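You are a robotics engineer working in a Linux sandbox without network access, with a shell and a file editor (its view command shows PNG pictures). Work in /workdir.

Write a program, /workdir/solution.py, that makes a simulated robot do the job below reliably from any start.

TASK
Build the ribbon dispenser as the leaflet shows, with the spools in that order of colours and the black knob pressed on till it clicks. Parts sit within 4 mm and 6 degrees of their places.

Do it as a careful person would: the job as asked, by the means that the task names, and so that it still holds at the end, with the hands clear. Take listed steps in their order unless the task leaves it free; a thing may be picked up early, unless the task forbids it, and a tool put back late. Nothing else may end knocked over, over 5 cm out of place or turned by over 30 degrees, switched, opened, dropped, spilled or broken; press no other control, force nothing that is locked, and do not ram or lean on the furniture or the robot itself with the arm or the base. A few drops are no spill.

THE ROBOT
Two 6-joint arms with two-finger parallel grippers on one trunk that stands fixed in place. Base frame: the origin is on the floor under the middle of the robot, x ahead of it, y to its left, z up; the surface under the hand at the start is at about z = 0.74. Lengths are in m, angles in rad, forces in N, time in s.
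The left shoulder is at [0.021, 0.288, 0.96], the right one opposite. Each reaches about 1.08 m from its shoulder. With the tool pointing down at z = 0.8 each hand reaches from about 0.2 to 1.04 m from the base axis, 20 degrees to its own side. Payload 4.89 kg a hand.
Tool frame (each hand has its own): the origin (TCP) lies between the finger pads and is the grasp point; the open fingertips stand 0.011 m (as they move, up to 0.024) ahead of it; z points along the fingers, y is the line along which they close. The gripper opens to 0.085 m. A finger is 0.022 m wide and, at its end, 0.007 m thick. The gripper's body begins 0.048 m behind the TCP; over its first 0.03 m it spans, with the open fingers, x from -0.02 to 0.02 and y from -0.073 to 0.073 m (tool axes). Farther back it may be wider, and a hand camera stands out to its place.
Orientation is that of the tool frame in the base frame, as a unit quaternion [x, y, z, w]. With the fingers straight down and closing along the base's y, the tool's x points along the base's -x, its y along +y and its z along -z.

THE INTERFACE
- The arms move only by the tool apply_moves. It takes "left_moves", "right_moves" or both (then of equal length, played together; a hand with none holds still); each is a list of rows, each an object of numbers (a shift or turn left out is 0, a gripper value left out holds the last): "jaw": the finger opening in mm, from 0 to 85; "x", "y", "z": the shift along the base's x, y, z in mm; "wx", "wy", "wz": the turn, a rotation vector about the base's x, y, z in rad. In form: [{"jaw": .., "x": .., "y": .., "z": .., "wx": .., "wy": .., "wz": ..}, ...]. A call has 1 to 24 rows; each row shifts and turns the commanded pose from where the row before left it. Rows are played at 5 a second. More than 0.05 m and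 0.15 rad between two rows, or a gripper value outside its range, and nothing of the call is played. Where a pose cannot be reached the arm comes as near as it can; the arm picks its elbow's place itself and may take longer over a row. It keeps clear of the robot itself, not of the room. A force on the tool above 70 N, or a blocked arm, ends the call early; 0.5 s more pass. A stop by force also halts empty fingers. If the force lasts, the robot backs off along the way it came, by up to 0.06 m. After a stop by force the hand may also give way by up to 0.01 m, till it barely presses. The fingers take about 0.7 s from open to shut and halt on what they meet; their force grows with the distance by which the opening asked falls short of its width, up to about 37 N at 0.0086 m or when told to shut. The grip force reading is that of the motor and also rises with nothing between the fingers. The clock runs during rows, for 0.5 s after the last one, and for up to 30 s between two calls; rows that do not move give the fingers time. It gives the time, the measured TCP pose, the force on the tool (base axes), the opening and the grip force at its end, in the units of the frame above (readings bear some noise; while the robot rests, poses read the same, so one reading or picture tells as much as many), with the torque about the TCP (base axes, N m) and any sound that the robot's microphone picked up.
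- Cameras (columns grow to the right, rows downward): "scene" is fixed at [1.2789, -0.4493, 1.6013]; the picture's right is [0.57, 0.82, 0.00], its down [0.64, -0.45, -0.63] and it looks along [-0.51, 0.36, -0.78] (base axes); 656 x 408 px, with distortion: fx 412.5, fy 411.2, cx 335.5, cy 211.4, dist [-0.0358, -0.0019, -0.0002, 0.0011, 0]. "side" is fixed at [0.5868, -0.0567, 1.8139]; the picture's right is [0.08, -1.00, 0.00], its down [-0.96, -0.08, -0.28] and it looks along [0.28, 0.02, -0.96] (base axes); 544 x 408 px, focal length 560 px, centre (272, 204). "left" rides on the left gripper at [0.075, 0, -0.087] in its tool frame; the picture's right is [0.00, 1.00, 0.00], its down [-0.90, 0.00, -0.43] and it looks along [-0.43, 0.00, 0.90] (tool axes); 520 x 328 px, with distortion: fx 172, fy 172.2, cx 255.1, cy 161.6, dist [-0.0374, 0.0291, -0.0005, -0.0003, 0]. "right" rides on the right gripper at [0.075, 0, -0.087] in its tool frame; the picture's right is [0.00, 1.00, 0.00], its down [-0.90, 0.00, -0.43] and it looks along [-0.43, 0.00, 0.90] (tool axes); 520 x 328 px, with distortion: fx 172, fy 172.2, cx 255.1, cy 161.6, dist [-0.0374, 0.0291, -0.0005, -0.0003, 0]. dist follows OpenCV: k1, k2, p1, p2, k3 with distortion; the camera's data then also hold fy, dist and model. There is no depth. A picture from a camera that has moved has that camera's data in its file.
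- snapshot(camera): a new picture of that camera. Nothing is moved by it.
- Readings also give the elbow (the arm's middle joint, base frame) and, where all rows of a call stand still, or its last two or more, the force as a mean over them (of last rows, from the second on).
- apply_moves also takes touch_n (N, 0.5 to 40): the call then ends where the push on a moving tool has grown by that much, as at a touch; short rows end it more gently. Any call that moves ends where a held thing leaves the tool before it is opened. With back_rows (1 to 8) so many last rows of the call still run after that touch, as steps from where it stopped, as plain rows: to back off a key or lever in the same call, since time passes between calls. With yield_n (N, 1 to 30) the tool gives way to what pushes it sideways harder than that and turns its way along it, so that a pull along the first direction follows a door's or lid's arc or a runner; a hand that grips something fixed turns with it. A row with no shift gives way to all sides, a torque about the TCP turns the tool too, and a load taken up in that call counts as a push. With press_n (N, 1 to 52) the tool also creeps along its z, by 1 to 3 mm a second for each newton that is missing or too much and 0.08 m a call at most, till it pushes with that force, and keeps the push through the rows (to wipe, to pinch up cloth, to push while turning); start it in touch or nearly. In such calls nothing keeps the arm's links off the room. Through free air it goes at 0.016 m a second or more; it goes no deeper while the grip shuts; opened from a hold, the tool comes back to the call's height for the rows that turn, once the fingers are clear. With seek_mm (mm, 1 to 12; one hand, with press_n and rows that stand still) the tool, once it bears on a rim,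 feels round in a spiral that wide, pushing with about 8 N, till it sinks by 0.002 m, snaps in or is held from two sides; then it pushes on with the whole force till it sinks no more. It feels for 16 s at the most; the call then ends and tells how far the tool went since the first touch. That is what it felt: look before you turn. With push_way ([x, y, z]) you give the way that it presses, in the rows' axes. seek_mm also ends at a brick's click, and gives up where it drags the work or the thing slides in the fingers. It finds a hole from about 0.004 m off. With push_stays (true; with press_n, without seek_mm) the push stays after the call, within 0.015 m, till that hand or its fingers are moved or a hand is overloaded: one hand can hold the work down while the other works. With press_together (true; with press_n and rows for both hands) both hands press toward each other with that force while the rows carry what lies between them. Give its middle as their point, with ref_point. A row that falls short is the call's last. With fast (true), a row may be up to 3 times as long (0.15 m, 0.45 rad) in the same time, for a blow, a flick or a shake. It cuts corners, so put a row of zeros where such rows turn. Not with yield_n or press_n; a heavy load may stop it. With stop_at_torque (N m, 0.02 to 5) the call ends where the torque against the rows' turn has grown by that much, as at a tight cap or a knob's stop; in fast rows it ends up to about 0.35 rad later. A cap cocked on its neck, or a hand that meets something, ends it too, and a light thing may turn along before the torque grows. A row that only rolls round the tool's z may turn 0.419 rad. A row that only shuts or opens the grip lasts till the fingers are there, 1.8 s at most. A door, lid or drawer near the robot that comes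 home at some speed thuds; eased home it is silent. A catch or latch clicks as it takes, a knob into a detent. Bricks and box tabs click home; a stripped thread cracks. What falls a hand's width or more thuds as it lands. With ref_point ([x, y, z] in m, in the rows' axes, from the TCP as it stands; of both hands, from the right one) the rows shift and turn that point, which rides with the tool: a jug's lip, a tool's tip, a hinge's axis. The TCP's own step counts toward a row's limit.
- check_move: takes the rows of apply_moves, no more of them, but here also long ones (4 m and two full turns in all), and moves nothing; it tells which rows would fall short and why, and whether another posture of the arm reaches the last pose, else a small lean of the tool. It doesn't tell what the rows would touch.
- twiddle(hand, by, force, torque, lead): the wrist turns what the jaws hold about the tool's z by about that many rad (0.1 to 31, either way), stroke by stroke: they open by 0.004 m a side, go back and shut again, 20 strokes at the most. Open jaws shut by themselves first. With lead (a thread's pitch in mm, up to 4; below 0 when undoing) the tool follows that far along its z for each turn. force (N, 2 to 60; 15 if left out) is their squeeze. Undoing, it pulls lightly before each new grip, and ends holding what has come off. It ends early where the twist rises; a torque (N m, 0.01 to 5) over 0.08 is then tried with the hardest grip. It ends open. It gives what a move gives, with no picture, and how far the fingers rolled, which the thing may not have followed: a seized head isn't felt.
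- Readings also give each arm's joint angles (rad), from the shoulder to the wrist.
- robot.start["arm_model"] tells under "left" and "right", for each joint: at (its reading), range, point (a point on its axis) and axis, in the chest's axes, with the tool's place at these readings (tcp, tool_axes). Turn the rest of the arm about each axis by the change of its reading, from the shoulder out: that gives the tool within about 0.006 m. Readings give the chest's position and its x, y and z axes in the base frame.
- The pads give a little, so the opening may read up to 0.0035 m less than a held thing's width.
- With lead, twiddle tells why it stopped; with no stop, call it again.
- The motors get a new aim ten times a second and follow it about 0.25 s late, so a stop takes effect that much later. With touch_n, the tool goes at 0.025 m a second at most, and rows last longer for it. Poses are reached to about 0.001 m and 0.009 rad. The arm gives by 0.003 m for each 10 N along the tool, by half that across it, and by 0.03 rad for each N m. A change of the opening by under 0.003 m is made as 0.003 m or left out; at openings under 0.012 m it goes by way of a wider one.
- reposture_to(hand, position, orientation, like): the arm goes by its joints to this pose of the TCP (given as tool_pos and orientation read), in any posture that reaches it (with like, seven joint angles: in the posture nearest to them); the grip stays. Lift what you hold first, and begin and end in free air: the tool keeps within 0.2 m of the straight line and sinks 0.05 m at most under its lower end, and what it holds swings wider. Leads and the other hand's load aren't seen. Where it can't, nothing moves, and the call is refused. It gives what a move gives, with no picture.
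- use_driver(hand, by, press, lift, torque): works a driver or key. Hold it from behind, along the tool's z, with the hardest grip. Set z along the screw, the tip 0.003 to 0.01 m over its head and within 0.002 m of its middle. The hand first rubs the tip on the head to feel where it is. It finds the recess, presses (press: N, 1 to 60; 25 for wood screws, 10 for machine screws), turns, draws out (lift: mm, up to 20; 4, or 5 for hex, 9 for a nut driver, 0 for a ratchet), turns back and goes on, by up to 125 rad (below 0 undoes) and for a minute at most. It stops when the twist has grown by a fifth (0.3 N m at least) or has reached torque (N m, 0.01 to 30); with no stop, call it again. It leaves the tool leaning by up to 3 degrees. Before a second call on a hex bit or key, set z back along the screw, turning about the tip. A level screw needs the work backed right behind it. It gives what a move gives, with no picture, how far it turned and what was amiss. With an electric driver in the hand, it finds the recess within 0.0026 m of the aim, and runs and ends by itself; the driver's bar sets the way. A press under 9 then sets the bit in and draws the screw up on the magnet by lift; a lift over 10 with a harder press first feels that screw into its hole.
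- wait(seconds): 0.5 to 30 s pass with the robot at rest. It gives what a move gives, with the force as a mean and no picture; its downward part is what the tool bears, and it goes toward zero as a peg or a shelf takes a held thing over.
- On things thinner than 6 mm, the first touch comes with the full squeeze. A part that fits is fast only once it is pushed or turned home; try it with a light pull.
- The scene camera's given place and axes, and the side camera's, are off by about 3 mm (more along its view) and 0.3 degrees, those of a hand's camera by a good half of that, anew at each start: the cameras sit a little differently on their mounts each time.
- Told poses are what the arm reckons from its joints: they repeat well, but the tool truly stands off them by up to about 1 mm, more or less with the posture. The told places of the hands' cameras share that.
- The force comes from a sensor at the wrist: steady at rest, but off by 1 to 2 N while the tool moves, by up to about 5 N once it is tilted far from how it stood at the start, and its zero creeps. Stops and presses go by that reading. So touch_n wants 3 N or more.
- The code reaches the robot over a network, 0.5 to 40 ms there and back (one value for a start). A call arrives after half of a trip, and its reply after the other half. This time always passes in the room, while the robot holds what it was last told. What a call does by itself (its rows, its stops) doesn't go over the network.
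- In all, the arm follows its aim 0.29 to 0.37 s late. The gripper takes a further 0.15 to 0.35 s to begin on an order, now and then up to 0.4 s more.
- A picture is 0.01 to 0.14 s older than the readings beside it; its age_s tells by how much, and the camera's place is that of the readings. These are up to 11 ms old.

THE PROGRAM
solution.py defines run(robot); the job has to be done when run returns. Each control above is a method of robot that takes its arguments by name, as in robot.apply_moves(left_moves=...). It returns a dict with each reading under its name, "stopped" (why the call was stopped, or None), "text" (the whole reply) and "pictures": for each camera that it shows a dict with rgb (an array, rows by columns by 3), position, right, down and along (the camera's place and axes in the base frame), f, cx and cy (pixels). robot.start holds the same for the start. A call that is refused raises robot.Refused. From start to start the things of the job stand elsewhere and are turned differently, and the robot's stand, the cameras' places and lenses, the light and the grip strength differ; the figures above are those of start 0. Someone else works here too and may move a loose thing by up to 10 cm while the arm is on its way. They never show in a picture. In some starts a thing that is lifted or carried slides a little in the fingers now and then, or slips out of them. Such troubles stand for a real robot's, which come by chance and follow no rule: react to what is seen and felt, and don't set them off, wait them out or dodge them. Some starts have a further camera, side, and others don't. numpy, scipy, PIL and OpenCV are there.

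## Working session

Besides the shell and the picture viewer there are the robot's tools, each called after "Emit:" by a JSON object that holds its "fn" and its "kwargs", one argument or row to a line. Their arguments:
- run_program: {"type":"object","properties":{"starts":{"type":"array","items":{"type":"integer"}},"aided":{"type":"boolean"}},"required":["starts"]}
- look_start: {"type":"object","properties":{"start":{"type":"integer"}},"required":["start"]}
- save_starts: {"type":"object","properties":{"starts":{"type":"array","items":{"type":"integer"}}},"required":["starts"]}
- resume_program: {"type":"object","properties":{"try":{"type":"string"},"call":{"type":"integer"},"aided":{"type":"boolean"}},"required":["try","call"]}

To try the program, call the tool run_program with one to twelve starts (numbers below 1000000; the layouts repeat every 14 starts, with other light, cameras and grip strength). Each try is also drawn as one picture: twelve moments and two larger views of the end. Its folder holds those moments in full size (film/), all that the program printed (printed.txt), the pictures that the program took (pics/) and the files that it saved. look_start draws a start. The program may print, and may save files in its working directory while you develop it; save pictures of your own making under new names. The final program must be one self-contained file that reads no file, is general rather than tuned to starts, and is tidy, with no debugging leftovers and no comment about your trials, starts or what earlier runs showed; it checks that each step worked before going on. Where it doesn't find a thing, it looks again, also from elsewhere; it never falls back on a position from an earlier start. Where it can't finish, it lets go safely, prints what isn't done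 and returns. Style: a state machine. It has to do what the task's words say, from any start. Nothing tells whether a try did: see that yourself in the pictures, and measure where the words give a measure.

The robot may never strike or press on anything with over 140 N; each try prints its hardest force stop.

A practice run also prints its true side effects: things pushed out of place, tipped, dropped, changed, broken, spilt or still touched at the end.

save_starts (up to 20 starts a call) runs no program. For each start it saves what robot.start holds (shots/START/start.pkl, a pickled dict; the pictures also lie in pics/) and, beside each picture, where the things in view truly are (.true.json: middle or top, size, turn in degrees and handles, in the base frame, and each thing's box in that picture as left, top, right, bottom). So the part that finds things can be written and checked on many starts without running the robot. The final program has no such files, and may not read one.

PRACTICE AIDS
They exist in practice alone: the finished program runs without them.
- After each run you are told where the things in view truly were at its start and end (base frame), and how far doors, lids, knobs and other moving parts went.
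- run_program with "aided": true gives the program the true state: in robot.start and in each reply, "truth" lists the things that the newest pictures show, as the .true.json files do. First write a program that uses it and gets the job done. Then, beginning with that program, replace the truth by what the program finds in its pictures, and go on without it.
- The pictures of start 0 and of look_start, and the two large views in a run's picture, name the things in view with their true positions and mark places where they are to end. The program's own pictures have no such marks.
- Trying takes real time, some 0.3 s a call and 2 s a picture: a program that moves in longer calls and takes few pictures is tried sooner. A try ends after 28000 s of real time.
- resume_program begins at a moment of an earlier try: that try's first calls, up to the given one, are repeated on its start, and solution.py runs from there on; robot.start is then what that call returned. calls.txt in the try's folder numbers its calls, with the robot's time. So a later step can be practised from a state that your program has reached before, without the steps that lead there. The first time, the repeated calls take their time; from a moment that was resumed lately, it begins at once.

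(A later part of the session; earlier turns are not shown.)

```bash
cd /workdir; ls; ls dev; wc -l dev/*.py; ls runs | tail -30
```

```text
__pycache__
dev
pics
runs
shots
solution.py
start0
v
all.py
base.py
dev_hooks.py
e1.py
e2.py
e3.py
e4.py
e5.py
e6.py
lv.py
mk.sh
models_dev.py
mont.py
old
p0_geom.py
p1_parts.py
p2_grasps.py
p3_vision.py
p4_hand.py
p5_find.py
p6_job.py
sim_plan.py
tf.py
vt.py
xb.py
  1325 dev/all.py
    47 dev/base.py
    48 dev/dev_hooks.py
    24 dev/e1.py
    36 dev/e2.py
    27 dev/e3.py
    16 dev/e4.py
    11 dev/e5.py
    19 dev/e6.py
    42 dev/lv.py
    96 dev/models_dev.py
     8 dev/mont.py
   169 dev/p0_geom.py
   139 dev/p1_parts.py
    81 dev/p2_grasps.py
   167 dev/p3_vision.py
   146 dev/p4_hand.py
   139 dev/p5_find.py
   470 dev/p6_job.py
    26 dev/sim_plan.py
    22 dev/tf.py
    26 dev/vt.py
    40 dev/xb.py
  3124 total
002_start0
003_start0
004_start0
005_start1
005_start10
005_start13
005_start2
005_start3
005_start4
005_start7
005_start9
006_start0
007_start1
007_start2
007_start3
007_start4
007_start5
007_start6
008_start5
008_start6
008_start7
008_start8
```

```bash
cd /workdir/dev; cat p0_geom.py p1_parts.py
```

```text
from functools import cached_property, lru_cache
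from itertools import combinations, product

import cv2
import numpy as np
from scipy import ndimage
from scipy.spatial import ConvexHull
from scipy.spatial.transform import Rotation

X, Y, Z = np.eye(3)
rad = np.radians
DOWN = np.diag([-1.0, 1.0, -1.0])


# ---------------------------------------------------------------- poses (4 x 4, lengths in mm)

def unit(v):
    return np.asarray(v, float) / max(np.linalg.norm(v), 1e-9)


def turn(vector):
    return cv2.Rodrigues(np.asarray(vector, float))[0]


def turn_of(matrix):
    return cv2.Rodrigues(np.ascontiguousarray(matrix[:3, :3]))[0][:, 0]


def pose(place=(0, 0, 0), axes=np.eye(3)):
    out = np.eye(4)
    out[:3, :3], out[:3, 3] = axes, place
    return out


def inv(T):
    return pose(-T[:3, :3].T @ T[:3, 3], T[:3, :3].T)


def carry(T, points):
    return np.asarray(points, float) @ T[:3, :3].T + T[:3, 3]


def shifted(T, by):
    return pose(T[:3, 3] + by, T[:3, :3])


def frame_zy(z, y):
    """Axes with this z, and y as near to the given one as can be."""
    z = unit(z)
    x = unit(np.cross(y, z))
    return np.stack([x, np.cross(z, x), z], 1)


def heading(angle):
    return np.array([np.cos(angle), np.sin(angle), 0.0])


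def bearing(v):
    return np.arctan2(v[1], v[0])


def wrap(angle):
    return (angle + np.pi) % (2 * np.pi) - np.pi


def angle_between(a, b):
    return np.arccos(np.clip(unit(a) @ unit(b), -1, 1))


def gap(A, B):
    """Distance and angle between two poses."""
    return np.linalg.norm(A[:3, 3] - B[:3, 3]), np.linalg.norm(turn_of(A @ inv(B)))


def spread_directions(count):
    z = 1 - (2 * np.arange(count) + 1) / count
    return np.array([np.sqrt(1 - h * h) * heading(2.39996 * k) + h * Z for k, h in enumerate(z)])


SIGHTS = spread_directions(240)


# ---------------------------------------------------------------- shapes

class Shape:
    """Edges to look for in pictures, convex solids that hide them, and marks that show the thing's colour."""

    def __init__(self, marks=(), spacing=2.0):
        self.marks, self.spacing = np.array(marks, float), spacing
        self.points, self.ways = np.zeros((0, 3)), np.zeros((0, 3))
        self.barrels, self.solids, self.radius = [], [], 0.0

    def edge(self, a, b):
        a, b = np.asarray(a, float), np.asarray(b, float)
        length = np.linalg.norm(b - a)
        count = max(1, int((length - 2) / self.spacing))
        margin = min(0.5, 1.2 / length)
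        share = margin + (1 - 2 * margin) * (np.arange(count) + 0.5) / count
        self.points = np.vstack([self.points, a + share[:, None] * (b - a)])
        self.ways = np.vstack([self.ways, np.tile((b - a) / length, (count, 1))])

    def loop(self, corners):
        for a, b in zip(corners, np.roll(corners, -1, 0)):
            self.edge(a, b)

    def ring(self, middle, axis, radius):
        u, v, _ = frame_zy(axis, np.roll(axis, 1)).T
        at = np.linspace(0, 2 * np.pi, max(16, int(8 * radius / self.spacing)), endpoint=False)[:, None]
        self.points = np.vstack([self.points, middle + radius * (np.cos(at) * u + np.sin(at) * v)])
        self.ways = np.vstack([self.ways, np.cos(at) * v - np.sin(at) * u])

    def solid(self, corners):
        corners = np.asarray(corners, float)
        planes = np.unique(ConvexHull(corners).equations.round(6), axis=0)
        self.solids.append((planes, corners))
        self.radius = max(self.radius, np.linalg.norm(corners, axis=1).max())

    def block(self, low, high):
        self.solid([(x, y, z) for x in (low[0], high[0]) for y in (low[1], high[1]) for z in (low[2], high[2])])

    def barrel(self, z0, z1, radius, rims=True):
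        """A cylinder about z."""
        self.barrels.append((z0, z1, radius))
        self.solid([radius * heading(a) + z * Z for a in np.arange(24) * np.pi / 12 for z in (z0, z1)])
        if rims:
            self.ring(z0 * Z, Z, radius)
            self.ring(z1 * Z, Z, radius)

    def outline(self, eye):
        """All edge points and their directions, with the barrels' contours as seen from the eye."""
        points, ways = [self.points], [self.ways]
        for z0, z1, radius in self.barrels:
            reach = np.hypot(eye[0], eye[1])
            if reach > 1.2 * radius:
                heights = np.linspace(z0 + 1.5, z1 - 1.5, max(2, int((z1 - z0) / self.spacing)))[:, None]
                for side in (-1, 1):
                    points.append(radius * heading(bearing(eye) + side * np.arccos(radius / reach)) + heights * Z)
                    ways.append(np.tile(Z, (len(heights), 1)))
        return np.vstack(points), np.vstack(ways)

    @cached_property
    def aspects(self):
        """For each of the SIGHTS, an even sample of the edge points seen from there, and their directions."""
        samples = []
        for eye in 400 * SIGHTS:
            points, ways = self.outline(eye)
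            seen = np.flatnonzero(~self.hides(eye, points, -0.4))
            seen = seen[np.linspace(0, len(seen) - 1, 56).astype(int)] if len(seen) else np.zeros(56, int)
            samples.append((points[seen], ways[seen]))
        return np.array(samples).swapaxes(0, 1)

    def distance(self, points):
        """About how far the nearest of the points lies outside the solids."""
        return min((points @ planes[:, :3].T + planes[:, 3]).max(1).min(initial=99) for planes, _ in self.solids)

    def lowest(self, T):
        return min(carry(T, corners)[:, 2].min() for _, corners in self.solids)

    def hides(self, eye, points, grow):
        """Which of the points the solids, grown by that much, hide from the eye."""
        hidden = np.zeros(len(points), bool)
        for planes, _ in self.solids:
            start = points @ planes[:, :3].T + planes[:, 3] - grow
            slope = (eye @ planes[:, :3].T + planes[:, 3] - grow) - start
            cut = -start / np.where(np.abs(slope) < 1e-9, 1e-9, slope)
            enters = np.where(slope < 0, cut, 0).max(1).clip(0)
            leaves = np.where(slope >= 0, cut, 1).min(1).clip(None, 1)
            hidden |= enters < leaves
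        return hidden
# ---------------------------------------------------------------- the kit
# The base's frame lies on its top face: x along it to the right, y away from the ruler strip.

PLATE = np.array([96.0, 57.0, 20.0])      # half length, half width, thickness
MORTISE = np.array([70.4, 0.7, 0.0])      # the middle of the right one
AXLE = np.array([0.0, 17.1, 26.3])        # the middle of the spindle's line
NOTCH = np.array([0.0, -29.2, 18.0])      # the middle of the guide bar
PITCH = 26.2                              # from spool to spool
RAILS = 24.2                              # half the width over the cradle's rails
ALONG_AXLE = frame_zy(X, Y)
TABLE = 740.0
BOARD = 6.0                               # the thickness of the boards that the parts lie on


def base_shape():
    shape = Shape(list(product((-85, -45, 0, 45, 85), (-35, -14, 50), (0,))))
    long, wide, thick = PLATE
    shape.block((-long, -wide, -thick), (long, wide, 0))
    shape.loop([(-long, -wide, 0), (long, -wide, 0), (long, wide, 0), (-long, wide, 0)])
    shape.loop([(-90.6, -44.9, 0.4), (90.6, -44.9, 0.4), (90.6, -56.6, 0.4), (-90.6, -56.6, 0.4)])
    for side in (-1, 1):
        shape.loop([MORTISE * [side, 1, 1] + (6.35 * a, 20.45 * b, 0) for a, b in ((-1, -1), (1, -1), (1, 1), (-1, 1))])
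        rail = [(AXLE[1] + side * y, z) for y, z in ((RAILS, 0), (RAILS, 7.8), (19.7, 7.8), (11, 0))]
        shape.solid([(x, y, z) for x in (-63.4, 63.4) for y, z in rail])
        for y, z in rail[:3]:
            shape.edge((-63.4, y, z), (63.4, y, z))
        for x in (-63.4, 63.4):
            shape.loop([(x, y, z) for y, z in rail])
    for x in PITCH * (np.arange(4) - 1.5):
        shape.block((x - 1.5, AXLE[1] - 20, 0), (x + 1.5, AXLE[1] + 20, 11))
        for side in (-1.5, 1.5):
            shape.edge((x + side, AXLE[1] - 20, 11), (x + side, AXLE[1] + 20, 11))
    return shape


def cheek_shape():
    """x runs through it, y from the hook to the back, z up from the shoulder over the tenon."""
    shape = Shape([(0, y, z) for y, z in ((-39, 18), (-33, 5), (-15, 8), (-14, 24), (0, 16), (0, 34), (16, 8), (16, 41),
                                          (35, 8), (34, 30), (-12, -7), (12, -7))])
    crown = [(-23.4, 24.5), (-3.9, 42.2), (10.3, 48.4), (23.3, 48.3), (36.2, 42.5), (43, 30.4)]
    rim = [(-20, 0), (-42.8, 0), (-42.8, 26), (-36.4, 26), (-36.4, 11.9), (-23.4, 11.9)] + crown + [(43, 0), (20, 0)]
    shape.solid([(x, y, z) for x in (-6, 6) for y, z in crown + [(43, 0), (-23.4, 0)]])
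    shape.block((-6, -20, -14), (6, 20, 1))
    shape.block((-6, -42.8, 0), (6, -22, 11.9))
    shape.block((-6, -42.8, 0), (6, -36.4, 26))
    for x in (-6, 6):
        for a, b in zip(rim, rim[1:]):
            shape.edge((x, *a), (x, *b))
        shape.ring(np.array([x, 16.3, 26.4]), X, 6.3)
    for y, z in rim[1:7] + rim[-2:-1]:
        shape.edge((-6, y, z), (6, y, z))
    return shape


def spool_shape():
    shape = Shape([19.5 * heading(k * np.pi / 6) for k in range(12)])
    shape.barrel(10, 11, 26, rims=False)
    shape.barrel(-11, -10, 26, rims=False)
    shape.barrels.clear()
    shape.barrel(-10, 10, 24.1, rims=False)
    for z in (-11, 11):
        for radius in (26, 12, 7.4):
            shape.ring(z * Z, Z, radius)
    return shape


def spindle_shape():
    """The head is at +z."""
    shape = Shape([z * Z for z in np.linspace(-82, 83, 12)])
    shape.barrel(-87, 76.4, 6, rims=False)
    shape.barrel(76.4, 90, 12)
    shape.ring(-90 * Z, Z, 3)
    return shape


def bar_shape():
    shape = Shape([z * Z for z in np.linspace(-75, 75, 12)])
    shape.barrel(-77.5, 77.5, 6, rims=False)
    shape.barrel(77.5, 81.2, 8.4)
    shape.barrel(-81.2, -77.5, 8.4)
    return shape


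def knob_shape():
    """The cap is at +z, the socket at -z."""
    shape = Shape(list(product((-5, 5), repeat=3)), 1.5)
    shape.barrel(-8, 6, 12.4)
    for low, high in (((12.4, 6), (9.4, 10)), ((11, -10), (12.4, -8))):
        shape.solid([r * heading(a) + z * Z for a in np.arange(24) * np.pi / 12 for r, z in (low, high)])
    for radius, z in ((9.4, 10), (11, -10), (6, -10)):
        shape.ring(z * Z, Z, radius)
    return shape


def on_leaflet(right, up):
    """A point of the printed sheet. The leaflet's frame lies in the middle of its lower edge, y away from the reader."""
    return np.array([right, up * np.sin(rad(30)), up * np.cos(rad(30))])


def leaflet_shape():
    shape = Shape([on_leaflet(151.5 + right, up) for right in (-36, -18, 0, 18, 38) for up in (52, 72, 88)], 4)
    shape.solid([on_leaflet(right, up) + Y for right in (-210, 210) for up in (0, 305)]
                + [(right, 193, 0) for right in (-210, 210)])
    shape.loop([on_leaflet(*at) for at in ((106, 40), (197, 40), (197, 94), (106, 94))])
    shape.loop([on_leaflet(*at) for at in ((-210, 2), (210, 2), (210, 300), (-210, 300))])
    shape.edge(on_leaflet(-202, 143), on_leaflet(202, 143))
    for right in (-101.3, 0, 101.3):
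        shape.edge(on_leaflet(right, 10), on_leaflet(right, 275))
    return shape


def tip_ahead(width):
    """How far the fingertips stand ahead of the tool's origin at this opening."""
    return np.sqrt(57.5 ** 2 - (width / 2 - 5.7) ** 2) - 33


@lru_cache(None)
def gripper_shape(width, camera=True):
    shape = Shape()
    half, tip = width / 2, tip_ahead(width)
    links = ((11.5, ((half, tip), (half + 8, tip), (half, tip - 38), (half + 16, tip - 38))),
             (14, ((half + 2, tip - 36), (half + 16, tip - 34), (half + 32, tip - 58), (half + 26, tip - 68),
                   (half + 1, tip - 50))),
             (20, ((half + 1, tip - 39), (half + 14, tip - 42), (6, -78), (20, -82))),
             (14, ((half + 20, tip - 58), (half + 32, tip - 58), (28, -85), (66, -92))))
    for side in (-1, 1):
        for depth, profile in links:
            shape.solid([(x, side * y, z) for x in (-depth, depth) for y, z in profile])
    shape.solid([(side * x, y, z) for side in (-1, 1) for y in (-36, 36) for x, z in ((20, -63), (37, -85), (42, -240))])
    if camera:
        shape.block((60, -17, -122), (105, 17, -87))
    return shape


@lru_cache(None)
def gripper_cloud(width):
    points = np.array([a + s * (b - a) for _, corners in gripper_shape(width).solids
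                       for a, b in combinations(corners, 2) for s in np.linspace(0, 1, 9)])
    return points[np.unique((points / 3).round(), axis=0, return_index=True)[1]]
```

```bash
cd /workdir/dev; cat p2_grasps.py p3_vision.py
```

```text
# ---------------------------------------------------------------- ways to hold the parts

def pinch(tips, way, closing, width):
    """The tool's pose with the fingertips, shut to this width, on either side of that point."""
    return pose(np.asarray(tips) - unit(way) * tip_ahead(width), frame_zy(way, closing))


def backed(T, by):
    return shifted(T, -by * T[:3, 2])


def lean_of(T):
    """Degrees between the fingers and straight down."""
    return np.degrees(np.arccos(np.clip(-T[2, 2], -1, 1)))


class Grasp:
    """Tool poses in a part's frame: one, or for a round part the same one all around its axis."""

    def __init__(self, cost, tool, width, turns=1):
        self.cost, self.width, self.opening = cost, width, width + 16
        self.tools = [pose(axes=turn(Z * 2 * np.pi * k / turns)) @ tool for k in range(turns)]


def round_grasps(width, ends, table):
    """Across a barrel. A row of the table: cost, degrees between fingers and axis, and where the
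    fingertips' leading corner is along the axis and beyond it."""
    for end, (cost, tilt, lead, beyond), side in product(ends, table, (1, -1)):
        cos, sin = np.cos(rad(tilt)), np.sin(rad(tilt))
        tips = end * lead * Z + beyond * X + 11 * (cos * X - end * sin * Z)
        if tilt or side > 0:
            yield Grasp(cost, pinch(tips, end * cos * Z + sin * X, side * Y, width), width, 24)


def base_grasps():
    return [Grasp(0, pinch((0, AXLE[1], 1.5 + 11 * abs(np.sin(lean))), turn(Y * lean) @ -Z, side * Y, 48), 48)
            for side in (1, -1) for lean in rad([0, 10, -10, 20, -20])]


def cheek_grasps():
    grasps = []
    for side, angle in product((1, -1), range(0, 360, 12)):
        way = turn(X * rad(angle)) @ -Z
        for cost, y, z in ((0, 6, 21), (8, -13, 13), (8, 31, 15)):
            grasps.append(Grasp(cost + 10 * (side > 0), pinch((0, y, z), way, side * X, 12), 12))
    for side, face, lean in product((1, -1), (1, -1), rad([0, 14, -14])):
        tips = (face * (4.2 - 11 * abs(np.sin(lean))), 12, 17.2)
        grasps.append(Grasp(0.5 * abs(np.degrees(lean)), pinch(tips, turn(Z * lean) @ X * face, side * Z, 62.4), 62.4))
    return grasps


def spool_grasps():
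    ends = [(cost, tilt, lead, beyond) for cost, lead in ((0, 8), (3, 3))
            for tilt, beyond in ((0, -11), (12, -7), (25, -5), (42, -2))]
    return list(round_grasps(52, (1, -1), ends + [(0, 90, 11, 9), (1, 90, 9.3, 9), (6, 65, 10, 3)]))


def spindle_grasps():
    head = [(0, 90, -79.6, 8), (4, 90, -79.6, 4.5), (6, 72, -79.6, 4)]
    return list(round_grasps(24, (-1,), head)) + list(round_grasps(12, (-1,), [(0, 90, 0, 4), (3, 90, 45, 4)]))


def bar_grasps():
    return list(round_grasps(12, (1, -1), [(0, 90, 11, 5.5), (4, 70, 11, 2), (8, 90, 48, 5.5)]))


def knob_grasps():
    ends = [(cost, tilt, lead, beyond) for cost, lead in ((0, 7.8), (12, 2.5))
            for tilt, beyond in ((0, -11), (12, -7), (25, -5), (42, -2))]
    return list(round_grasps(25, (1, -1), ends + [(0, 65, 7.5, 2), (0, 90, 7, 8), (4, 90, 7, 4)]))


class Part:
    """One piece of the kit."""

    def __init__(self, name, kind, shape, grasps, seat=None):
        self.name, self.kind, self.shape, self.grasps = name, kind, shape, grasps
        self.round = kind not in ("base", "cheek")
        self.seat = seat          # its place in the base's frame
        self.pose = None          # where it was last seen
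        self.fitted = False
# ---------------------------------------------------------------- pictures and edge fitting

class View:
    """A picture with its camera. A hand camera's place is corrected by the mount found for it."""

    def __init__(self, picture, mount=None, blockers=()):
        self.rgb = np.ascontiguousarray(picture["rgb"])
        self.told = pose(np.asarray(picture["position"]) * 1e3, Rotation.from_matrix(
            np.stack([picture["right"], picture["down"], picture["along"]], 1)).as_matrix())
        self.focal = np.array([picture["f"], picture.get("fy", picture["f"])])
        self.centre = np.array([picture["cx"], picture["cy"]])
        self.dist = np.array(picture.get("dist", np.zeros(5)), float)
        self.mount = np.eye(4) if mount is None else mount
        self.blockers = list(blockers)
        self.tone = cv2.GaussianBlur(self.rgb.astype(np.float32), (0, 0), 0.6)

    @property
    def camera(self):
        return self.told @ self.mount

    def pixels(self, points):
        """Where points of the base frame show; far outside the picture if they are behind the camera."""
        local = carry(inv(self.camera), points)
        depth = np.maximum(local[..., 2], 1e-3)
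        x, y = np.clip(local[..., 0] / depth, -4, 4), np.clip(local[..., 1] / depth, -4, 4)
        k1, k2, p1, p2, k3 = self.dist
        r2 = np.minimum(x * x + y * y, 4.0)
        bend = 1 + r2 * (k1 + r2 * (k2 + r2 * k3))
        flat = np.stack([x * bend + 2 * p1 * x * y + p2 * (r2 + 2 * x * x),
                         y * bend + 2 * p2 * x * y + p1 * (r2 + 2 * y * y)], -1)
        return np.where(local[..., 2:] > 5, flat * self.focal + self.centre, -1e4)

    def inside(self, pixels, margin=3):
        return ((pixels > margin) & (pixels < np.array(self.rgb.shape[1::-1]) - 1 - margin)).all(-1)

    def sample(self, image, pixels):
        pixels = pixels.astype(np.float32)
        return cv2.remap(image, pixels[..., 0], pixels[..., 1], cv2.INTER_LINEAR, borderMode=cv2.BORDER_REPLICATE)

    def shows(self, points, grow=4):
        """Which of the points are in the picture and not behind a gripper."""
        return self.inside(self.pixels(points)) & ~self.hidden(points, grow=grow)

    def at(self, image, points):
        return self.sample(image, self.pixels(points)[None])[0]

    @cached_property
    def colour(self):
        """Per pixel the logarithms of red / green, blue / green and brightness, relative to the table top."""
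        grid = np.array(list(product(range(660, 960, 10), range(-500, 500, 10), (TABLE,))))
        grid = grid[self.shows(grid)]
        seen = 4 + (self.at(self.tone, grid) if len(grid) > 40 else self.tone[::8, ::8].reshape(-1, 3))
        seen = seen[seen.mean(1) >= np.median(seen.mean(1))]
        vivid = seen.max(1) / seen.min(1)
        log = np.log((self.tone + 4) / np.median(seen[vivid <= np.median(vivid)], 0)).astype(np.float32)
        return np.dstack([log[..., 0] - log[..., 1], log[..., 2] - log[..., 1], log.mean(2)])

    @cached_property
    def clear(self):
        """1 for the pixels that no gripper covers."""
        rows, columns = np.mgrid[0:self.rgb.shape[0]:4, 0:self.rgb.shape[1]:4]
        lens = np.array([[self.focal[0], 0, self.centre[0]], [0, self.focal[1], self.centre[1]], [0, 0, 1]])
        flat = cv2.undistortPoints(np.dstack([columns, rows]).reshape(-1, 1, 2) + 1.5, lens, self.dist)[:, 0]
        covered = self.hidden(carry(self.camera, 600 * np.c_[flat, np.ones(len(flat))]), grow=3).reshape(rows.shape)
        clear = cv2.resize((~covered).astype(np.float32), self.rgb.shape[1::-1], interpolation=cv2.INTER_NEAREST)
        return np.pad(clear[2:-2, 2:-2], 2)

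    @cached_property
    def edges(self):
        """For eight directions, how much each pixel speaks for or against an edge that runs that way."""
        smooth = cv2.GaussianBlur(self.colour, (0, 0), 0.7) * np.float32([1.2, 1.2, 1])
        dx, dy = (cv2.Sobel(smooth, cv2.CV_32F, k, 1 - k) / 8 for k in (1, 0))
        xx, yy, xy = (dx * dx).sum(2), (dy * dy).sum(2), (dx * dy).sum(2)
        power, across = np.hypot(xx - yy, 2 * xy), np.arctan2(2 * xy, xx - yy) / 2
        strength = power / (power + 0.03 ** 2)
        maps = np.array([cv2.GaussianBlur(cv2.dilate(strength * np.sin(across - np.float32(k * np.pi / 8)) ** 8,
                                                     np.ones((3, 3))), (0, 0), 0.7) for k in range(8)])
        return (maps - cv2.blur(maps.mean(0), (15, 15)) - 0.15) * self.clear

    def hidden(self, points, others=(), grow=1.5):
        eye = self.camera[:3, 3]
        out = np.zeros(len(points), bool)
        for shape, T in list(self.blockers) + list(others):
            back = inv(T)
            out |= shape.hides(carry(back, eye), carry(back, points), grow)
        return out

    def visible_edges(self, shape, T, others=()):
        """The shape's edge points (and their directions) that nothing hides, in its own frame."""
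        eye = carry(inv(T), self.camera[:3, 3])
        points, ways = shape.outline(eye)
        keep = self.inside(self.pixels(carry(T, points))) & ~shape.hides(eye, points, -0.4)
        points, ways = points[keep], ways[keep]
        keep = ~self.hidden(carry(T, points)) & ~self.hidden(carry(T, points), others, 0.3)
        return points[keep], ways[keep]

    def match(self, points, ways, reach):
        """For each edge point: the image normal, the way to the best edge along it, and that edge's strength."""
        at = self.pixels(points)
        along = self.pixels(points + 0.5 * ways) - at
        along /= np.maximum(np.linalg.norm(along, axis=1, keepdims=True), 1e-6)
        normal = along[:, ::-1] * [1, -1]
        steps = np.arange(-reach - 1.5, reach + 1.51, 0.5)
        line = at[:, None] + steps[:, None] * normal[:, None]
        profile = sum(self.sample(self.tone, line + k * along[:, None]) for k in (-1, 0, 1)) / 3
        slope = profile[:, 3:] - profile[:, :-3]
        grey = slope.mean(2, keepdims=True)
        strength = np.sqrt((grey[..., 0] ** 2 + 1.5 * ((slope - grey) ** 2).sum(2)))
        offsets = (steps[3:] + steps[:-3])[1:-1] / 2
        before, here, after = strength[:, :-2], strength[:, 1:-1], strength[:, 2:]
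        contrast = here / ((profile[:, 3:] + profile[:, :-3]).mean(2)[:, 1:-1] / 2 + 25)
        merit = np.where((here >= before) & (here > after),
                         np.minimum(contrast, 0.25) * np.exp(-0.5 * (offsets / reach) ** 2), 0)
        row, best = np.arange(len(at)), merit.argmax(1)
        b, h, a = before[row, best], here[row, best], after[row, best]
        fine = 0.25 * (b - a) / np.minimum(b - 2 * h + a, -1e-6)
        return normal, offsets[best] + fine.clip(-0.3, 0.3), (merit[row, best] > 0) * contrast[row, best]


class Fit:
    """A shape's pose fitted to the edges in some views; with free_mount also the mount of their camera.

    slack is how far (mm, rad; along `axes` and about them at `pivot`) the pose may lie from the guess."""

    def __init__(self, shape, guess, views, slack, reaches=(5, 3, 2, 1.5), others=(), axes=np.eye(3),
                 pivot=None, free_mount=False):
        self.pose = guess.copy()
        pivot = guess[:3, 3] if pivot is None else pivot
        hinge = carry(inv(guess), pivot)
        spin = np.kron(np.eye(2), axes)
        prior = np.zeros((12, 12))
        prior[:6, :6] = spin @ np.diag(1 / np.square(slack)) @ spin.T
        prior[6:, 6:] = np.diag(1 / np.square([2, 2, 2, .004, .004, .004]))
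        size = 12 if free_mount else 6
        for reach in reaches:
            edges = [view.visible_edges(shape, self.pose, others) for view in views]
            for _ in range(3):
                about, mount = carry(self.pose, hinge), views[0].mount
                rows, misses, weights = self._terms(views, edges, reach, about)
                off = np.r_[about - pivot, turn_of(self.pose @ inv(guess)),
                            mount[:3, 3], turn_of(mount)]
                normal = ((rows.T * weights) @ rows + prior)[:size, :size]
                step = np.linalg.solve(normal, ((rows.T * weights) @ misses - prior @ off)[:size])
                self.pose = pose(about + step[:3], turn(step[3:6])) @ shifted(self.pose, -about)
                if free_mount:
                    mount[:] = mount @ pose(step[6:9], turn(step[9:]))
        _, misses, _ = self._terms(views, edges, 2, pivot)
        good = (np.abs(misses) < 0.8) & (self.strength > 0.045)
        self.count, self.tried = int(good.sum()), len(good)
        self.share = self.count / max(self.tried, 1)

    def _terms(self, views, edges, reach, about):
        rows, misses, strengths = [np.zeros((0, 12))], [np.zeros(0)], [np.zeros(0)]
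        for view, (points, ways) in zip(views, edges):
            if len(points):
                points, ways = carry(self.pose, points), ways @ self.pose[:3, :3].T
                normal, miss, strength = view.match(points, ways, reach)
                at = view.pixels(points)
                pull = np.stack([((view.pixels(points + 0.1 * e) - at) * normal).sum(1) * 10 for e in (X, Y, Z)], 1)
                local, lens = pull @ view.camera[:3, :3], carry(inv(view.camera), points)
                rows.append(np.hstack([pull, np.cross(points - about, pull),
                                       -local, -np.cross(lens, local)]))
                misses.append(miss)
                strengths.append(strength)
        misses, self.strength = np.concatenate(misses), np.concatenate(strengths)
        trust = np.clip((self.strength - 0.025) / 0.12, 0, 1)
        return np.vstack(rows), misses, trust / (1 + (misses / (0.3 * reach)) ** 2)
```

```bash
cd /workdir/dev; cat p4_hand.py p5_find.py
```

```text
# ---------------------------------------------------------------- the arms

class Trouble(Exception):
    """A step did not come off; the state machine looks again and retries."""


class Hand:
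    """One arm: its readings, its kinematics and its moves."""

    def __init__(self, rig, name):
        self.rig, self.name = rig, name
        start = rig.reading
        model, real = start["arm_model"][name], [0, 1, 3, 4, 5, 6]
        chest = pose(np.array(start["chest position"]) * 1e3, np.array(start["chest axes"]).T)
        self.rest = np.array(model["at"])[real]
        self.limits = np.array(model["range"])[real]
        self.pivots = carry(chest, np.array(model["point"])[real] * 1e3)
        self.axes = np.array([unit(chest[:3, :3] @ a) for a in np.array(model["axis"])[real]])
        tool_axes = Rotation.from_matrix(np.array(model["tool_axes"]).T).as_matrix()
        self.rest_tool = chest @ pose(np.array(model["tcp"]) * 1e3, tool_axes)
        self.side = np.sign(self.pivots[0, 1])
        self.mount = np.eye(4)
        self.aim = self.tool
        self.pressed = False      # after a press the aim lies somewhat off the tool, till it moves freely again
        self.held = self.grip = self.other = None

    @property
    def tool(self):
        reading = self.rig.reading
        return pose(np.array(reading[self.name + "_tool_pos"]) * 1e3,
                    Rotation.from_quat(reading[self.name + "_orientation"]).as_matrix())

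    @property
    def width(self):
        return self.rig.reading[self.name + "_grip_width"] * 1e3

    @property
    def force(self):
        return np.array(self.rig.reading[self.name + "_contact_force"])

    def outward(self, point):
        """The level direction from the shoulder to the point."""
        return heading(bearing(point - self.pivots[0]))

    def forward(self, joints):
        """The tool's pose, and each joint's point and axis, at these angles."""
        T, points, axes = np.eye(4), [], []
        for point, axis, angle in zip(self.pivots, self.axes, joints - self.rest):
            points.append(carry(T, point))
            axes.append(T[:3, :3] @ axis)
            R = turn(axis * angle)
            T = T @ pose(point - R @ point, R)
        return T @ self.rest_tool, np.array(points), np.array(axes)

    def solve(self, goal):
        """Joint angles for the pose in the arm's usual posture, and whether they reach it."""
        joints = self.rest.copy()
        for _ in range(40):
            T, points, axes = self.forward(joints)
            miss = np.r_[(goal[:3, 3] - T[:3, 3]) / 300, turn_of(goal @ inv(T))]
            if np.abs(miss).max() < 1e-4:
                break
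            roll = miss[3:] @ axes[5]
            if abs(roll) > 0.5:
                joints[5] += roll
                continue
            J = np.hstack([np.cross(axes, T[:3, 3] - points) / 300, axes]).T
            step = J.T @ np.linalg.solve(J @ J.T + 1e-4 * np.eye(6), miss)
            joints += step * min(1, 0.4 / np.abs(step).max())
            joints[2], joints[4] = max(joints[2], 0.05), np.clip(joints[4], 0.05, 3.0)
        joints[5] = wrap(joints[5])
        return joints, np.abs(miss).max() < 1e-3

    def reaches(self, *goals):
        for goal in goals:
            joints, solved = self.solve(goal)
            inside = (joints > self.limits[:, 0] + 0.15).all() and (joints < self.limits[:, 1] - 0.15).all()
            if not (solved and inside and joints[2] > 0.3 and 0.25 < joints[4] < 2.8):
                return False
        return True

    def play(self, rows, **options):
        """Plays rows, and tells why they were stopped, if they were."""
        self.rig.call("apply_moves", **{self.name + "_moves": rows}, **options)
        stopped = self.rig.reading["stopped"]
        stopped = stopped or ("out of reach" if "out of reach" in self.rig.reading["text"] else None)
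        if stopped or "press_n" in options:
            self.aim, self.pressed = self.tool, not stopped
            return stopped
        for row in rows:
            shift, spin = ([row.get(k, 0.0) for k in keys] for keys in ("xyz", ("wx", "wy", "wz")))
            self.aim = pose(self.aim[:3, 3] + shift, turn(spin) @ self.aim[:3, :3])
        return None

    def rows_to(self, goal, step):
        """A straight line for the tool; its turn follows the joints, so that the wrist stays in its range."""
        first, last = self.solve(self.aim)[0], self.solve(goal)[0]
        by_joints = gap(self.aim, goal)[1] > 0.5 or abs(last[5] - first[5]) > 1
        spin = turn_of(goal @ inv(self.aim))
        count = max(1, int(np.ceil(max(gap(self.aim, goal)[0] / step, np.linalg.norm(spin) / 0.14))))
        while True:
            shares = np.arange(1, count) / count
            between = [self.forward(first + s * (last - first))[0][:3, :3] if by_joints
                       else turn(s * spin) @ self.aim[:3, :3] for s in shares]
            chain = [self.aim[:3, :3]] + between + [goal[:3, :3]]
            spins = [turn_of(b @ a.T) for a, b in zip(chain, chain[1:])]
            if max(map(np.linalg.norm, spins)) < 0.145:
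                break
            count += 1
            if count > 90:
                raise Trouble("no way for the %s hand to turn" % self.name)
        shift = (goal[:3, 3] - self.aim[:3, 3]) / count
        return [dict(zip(("x", "y", "z", "wx", "wy", "wz"), map(float, np.r_[shift, w]))) for w in spins]

    def go(self, *goals, step=40, jaw=None, touch=None):
        """Moves through the poses. With touch (N) it tells whether something stopped it; else a stop is trouble."""
        rows, start = [], self.aim
        try:
            for goal in goals:
                rows += self.rows_to(goal, step)
                self.aim = goal
        finally:
            self.aim = start
        if jaw is not None:
            rows[0]["jaw"] = float(jaw)
        for first in range(0, len(rows), 24):
            stopped = self.play(rows[first:first + 24], **({"touch_n": touch} if touch else {}))
            if stopped and touch and "as much as was asked" in stopped:
                return True
            if stopped:
                raise Trouble("%s hand: %s" % (self.name, stopped))
        if self.pressed and np.linalg.norm(self.force) < 3:
            self.aim, self.pressed = self.tool, False
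        return False

    def settle(self, goal, point=(0, 0, 0), axes=(1, 1, 1), within=0.3):
        """Trims a move in free air until, along these axes, this point of the tool is where the goal has it."""
        for _ in range(6):
            miss = (carry(goal, point) - carry(self.tool, point)) * axes
            note("   settle", miss)
            if np.linalg.norm(miss) < within:
                break
            self.go(shifted(self.aim, 0.6 * miss))

    def jaw(self, width):
        self.play([{"jaw": float(width)}])
# ---------------------------------------------------------------- finding things

def looks_like(kind, colour):
    """Which of the colours (as in View.colour) a thing of this kind can have."""
    red, blue, light = np.moveaxis(colour, -1, 0)
    vivid, hue = np.hypot(red, blue), np.degrees(np.arctan2(-blue, red))
    if kind == "table":
        return (vivid < 0.11) & (light > -0.42)
    if kind == "knob":
        return (vivid < 0.22) & (light < -0.3)
    if kind == "spool":
        return (vivid > 0.27) & ((hue < 25) | (hue > 71))
    if kind == "leaflet":
        return vivid > 0.17
    return (vivid > 0.16) & (hue > 28) & (hue < (100 if kind == "bar" else 78))


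def stances(kind, shape, anyhow):
    """The poses, over the origin, in which a thing may lie: as it rests on a flat top, or else leaning anyhow."""
    def slopes(*degrees):
        return [turn(Y * rad(angle)) @ Z for angle in degrees]
    ups, step, supports = {
        "base": ([Z], 3, (0,)),
        "leaflet": ([Z], 2, (0,)),
        "cheek": ([Z, X, -X, Y, -Y, -Z], 6, (0, BOARD)),
        "spool": (slopes(0, 12, 90), 15, (0, BOARD)),
        "knob": (slopes(0, 20, 90, 180), 20, (0, BOARD)),
        "spindle": (slopes(89), 3, (0, BOARD + 1)),
        "bar": (slopes(90), 3, (0, BOARD, 11))}[kind]
    if anyhow and kind not in ("base", "leaflet"):
        ups, step, supports = {
            "cheek": (spread_directions(110), 12, (0, BOARD, 20)),
            "spool": (slopes(*range(0, 91, 15)), 15, (0, 6, 13, 21, 29, 38, 47, 56, 66)),
            "knob": (slopes(*range(0, 181, 30)), 30, (0, 6, 13, 20, 28)),
            "spindle": (slopes(*range(62, 120, 4)), 4, (0, BOARD, 20, 60)),
            "bar": (slopes(*range(62, 91, 4)), 4, (0, BOARD, 20, 35, 55, 72))}[kind]
    poses = []
    for up in ups:
        upright = frame_zy(up, Y if abs(up[1]) < 0.9 else Z).T
        symmetric = kind in ("spool", "knob") and abs(up[2]) > 0.999
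        for yaw in (0,) if symmetric else range(-130, -49, step) if kind == "leaflet" else range(0, 360, step):
            T = pose(axes=turn(Z * rad(yaw)) @ upright)
            T = shifted(T, -carry(T, shape.marks.mean(0)) * [1, 1, 0] - shape.lowest(T) * Z)
            poses += [shifted(T, (TABLE + support) * Z) for support in supports]
    return np.array(poses)


def guesses(kind, shape, views, anyhow, near=None):
    """Tries all stances at all places of the right colour, and yields the poses that the pictures favour most."""
    poses = stances(kind, shape, anyhow)
    tints = [looks_like(kind, view.colour).astype(np.float32) for view in views]
    evidence = [np.concatenate([view.edges, [(3 * tint - 2.4) * view.clear]]).ravel() for view, tint in zip(views, tints)]
    step = 3 if kind in ("knob", "spindle", "bar") else 4
    places = np.array(list(product(range(*(900, 1300) if kind == "leaflet" else (590, 1110), step),
                                   range(-600, 560, step), (0,))), float)
    if near is not None:
        places = places[np.linalg.norm((places - near)[:, :2], axis=1) < 130]
    heights = poses[:, 2, :3] @ shape.marks.mean(0) + poses[:, 2, 3]
    likely = np.zeros(len(places), bool)
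    for height in np.unique((heights / 8).round()) * 8:
        votes = np.zeros((2, len(places)))
        for view, tint in zip(views, tints):
            column, row = np.clip(view.pixels(places + height * Z), 0, np.array(tint.shape[::-1]) - 1).round().astype(int).T
            size = 15 if kind in ("spool", "base", "leaflet") else 5
            votes += view.clear[row, column] * [cv2.blur(tint, (size, size))[row, column] > 0.3, np.ones(len(places))]
        likely |= (votes[0] > 0.6 * votes[1]) & (votes[0] > 1.5 * (len(views) > 2))
    places, found = places[likely], []
    tiles, tile_of = np.unique(places // 40, axis=0, return_inverse=True)
    for number in range(len(tiles)):
        spots = places[tile_of.ravel() == number]
        for batch in np.array_split(poses, 1 + len(poses) // 400):
            scores = sum(template_scores(shape, batch, spots, view, maps) for view, maps in zip(views, evidence))
            for k in np.argsort(-scores.max(0))[:12]:
                found.append((scores[:, k].max(), shifted(batch[k], spots[scores[:, k].argmax()])))
    told = []
    for score, T in sorted(found, key=lambda entry: -entry[0]):
        if score > 0 and not any(alike(kind, T, other) for other in told):
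            told.append(T)
            yield score, T


def alike(kind, A, B):
    along = A[:3, 2] @ B[:3, 2]
    turned = (gap(A, B)[1] > 0.45 if kind in ("base", "cheek", "leaflet")
              else (abs(along) if kind in ("spool", "bar") else along) < 0.9)
    return gap(A, B)[0] < (25 if kind in ("spindle", "bar", "base", "leaflet") else 10) and not turned


def template_scores(shape, poses, spots, view, maps):
    """What one view says for each of the poses, shifted to each of the spots (which lie close together)."""
    middle, eye = spots.mean(0), view.camera[:3, 3]
    axes, origins = poses[:, :3, :3], poses[:, :3, 3] + middle
    if not view.inside(view.pixels(origins[:1] + axes[0] @ shape.marks.mean(0)), -30)[0]:
        return np.zeros((len(spots), len(poses)), np.float32)
    aspect = (np.einsum("nij,ni->nj", axes, eye - origins) @ SIGHTS.T).argmax(1)
    points, ways = (local[aspect] @ axes.swapaxes(1, 2) for local in shape.aspects)
    points = np.hstack([points, shape.marks @ axes.swapaxes(1, 2)]) + origins[:, None]
    at = view.pixels(points)
    along = view.pixels(points[:, :ways.shape[1]] + ways) - at[:, :ways.shape[1]]
    layer = np.full(at.shape[:2], 8, np.int32)
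    layer[:, :ways.shape[1]] = (np.arctan2(along[..., 1], along[..., 0]) * 8 / np.pi).round() % 8
    linear = np.float32([at + 0.5, view.pixels(points + X) - at, view.pixels(points + Y) - at]).reshape(3, -1, 2)
    offsets = np.float32(np.c_[np.ones(len(spots)), (spots - middle)[:, :2]])
    height, width = view.rgb.shape[:2]
    column, row = (np.clip(offsets @ linear[..., k], 0, size - 1).astype(np.int32) for k, size in enumerate((width, height)))
    scores = maps.take((layer.ravel() * height + row) * width + column).reshape(len(spots), *layer.shape).sum(2)
    return scores * min(1, 330 / np.linalg.norm(eye - origins[0])) ** 2


def colours_at(points, views, others=()):
    """The colours that the views show at these points."""
    seen = [view.at(view.colour, points)[view.shows(points) & ~view.hidden(points, others, 0)] for view in views]
    return np.vstack(seen)


def search(kind, shape, views, others, anyhow=False, near=None, wanted=1):
    """Fits of the things of this kind that the views show apart from the known others, the surest first."""
    fits, slack = [], (5, 5, 1, .004, .004, .06) if kind in ("base", "leaflet") else (5, 5, 3, .1, .1, .1)
    for score, T in guesses(kind, shape, views, anyhow, near):
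        if len(fits) == 6 + 4 * wanted:
            break
        if not overlaps(shape, T, others):
            fit = Fit(shape, T, views, slack, (3, 2, 1.5), others)
            colours = colours_at(carry(fit.pose, shape.marks), views, others)
            fit.tint = looks_like(kind, colours).sum() / max(len(colours), 1)
            fit.merit = (fit.count - 0.45 * fit.tried) * fit.tint
            fit.score = score
            fits.append(fit)
    chosen = []
    for fit in sorted(fits, key=lambda fit: -fit.merit):
        if not overlaps(shape, fit.pose, others + [(shape, other.pose) for other in chosen]):
            chosen.append(fit)
    return chosen


def overlaps(shape, T, others):
    points = carry(T, shape.marks)
    return any(other.distance(carry(inv(at), points)) < -1 for other, at in others
               if gap(T, at)[0] < shape.radius + other.radius)
```

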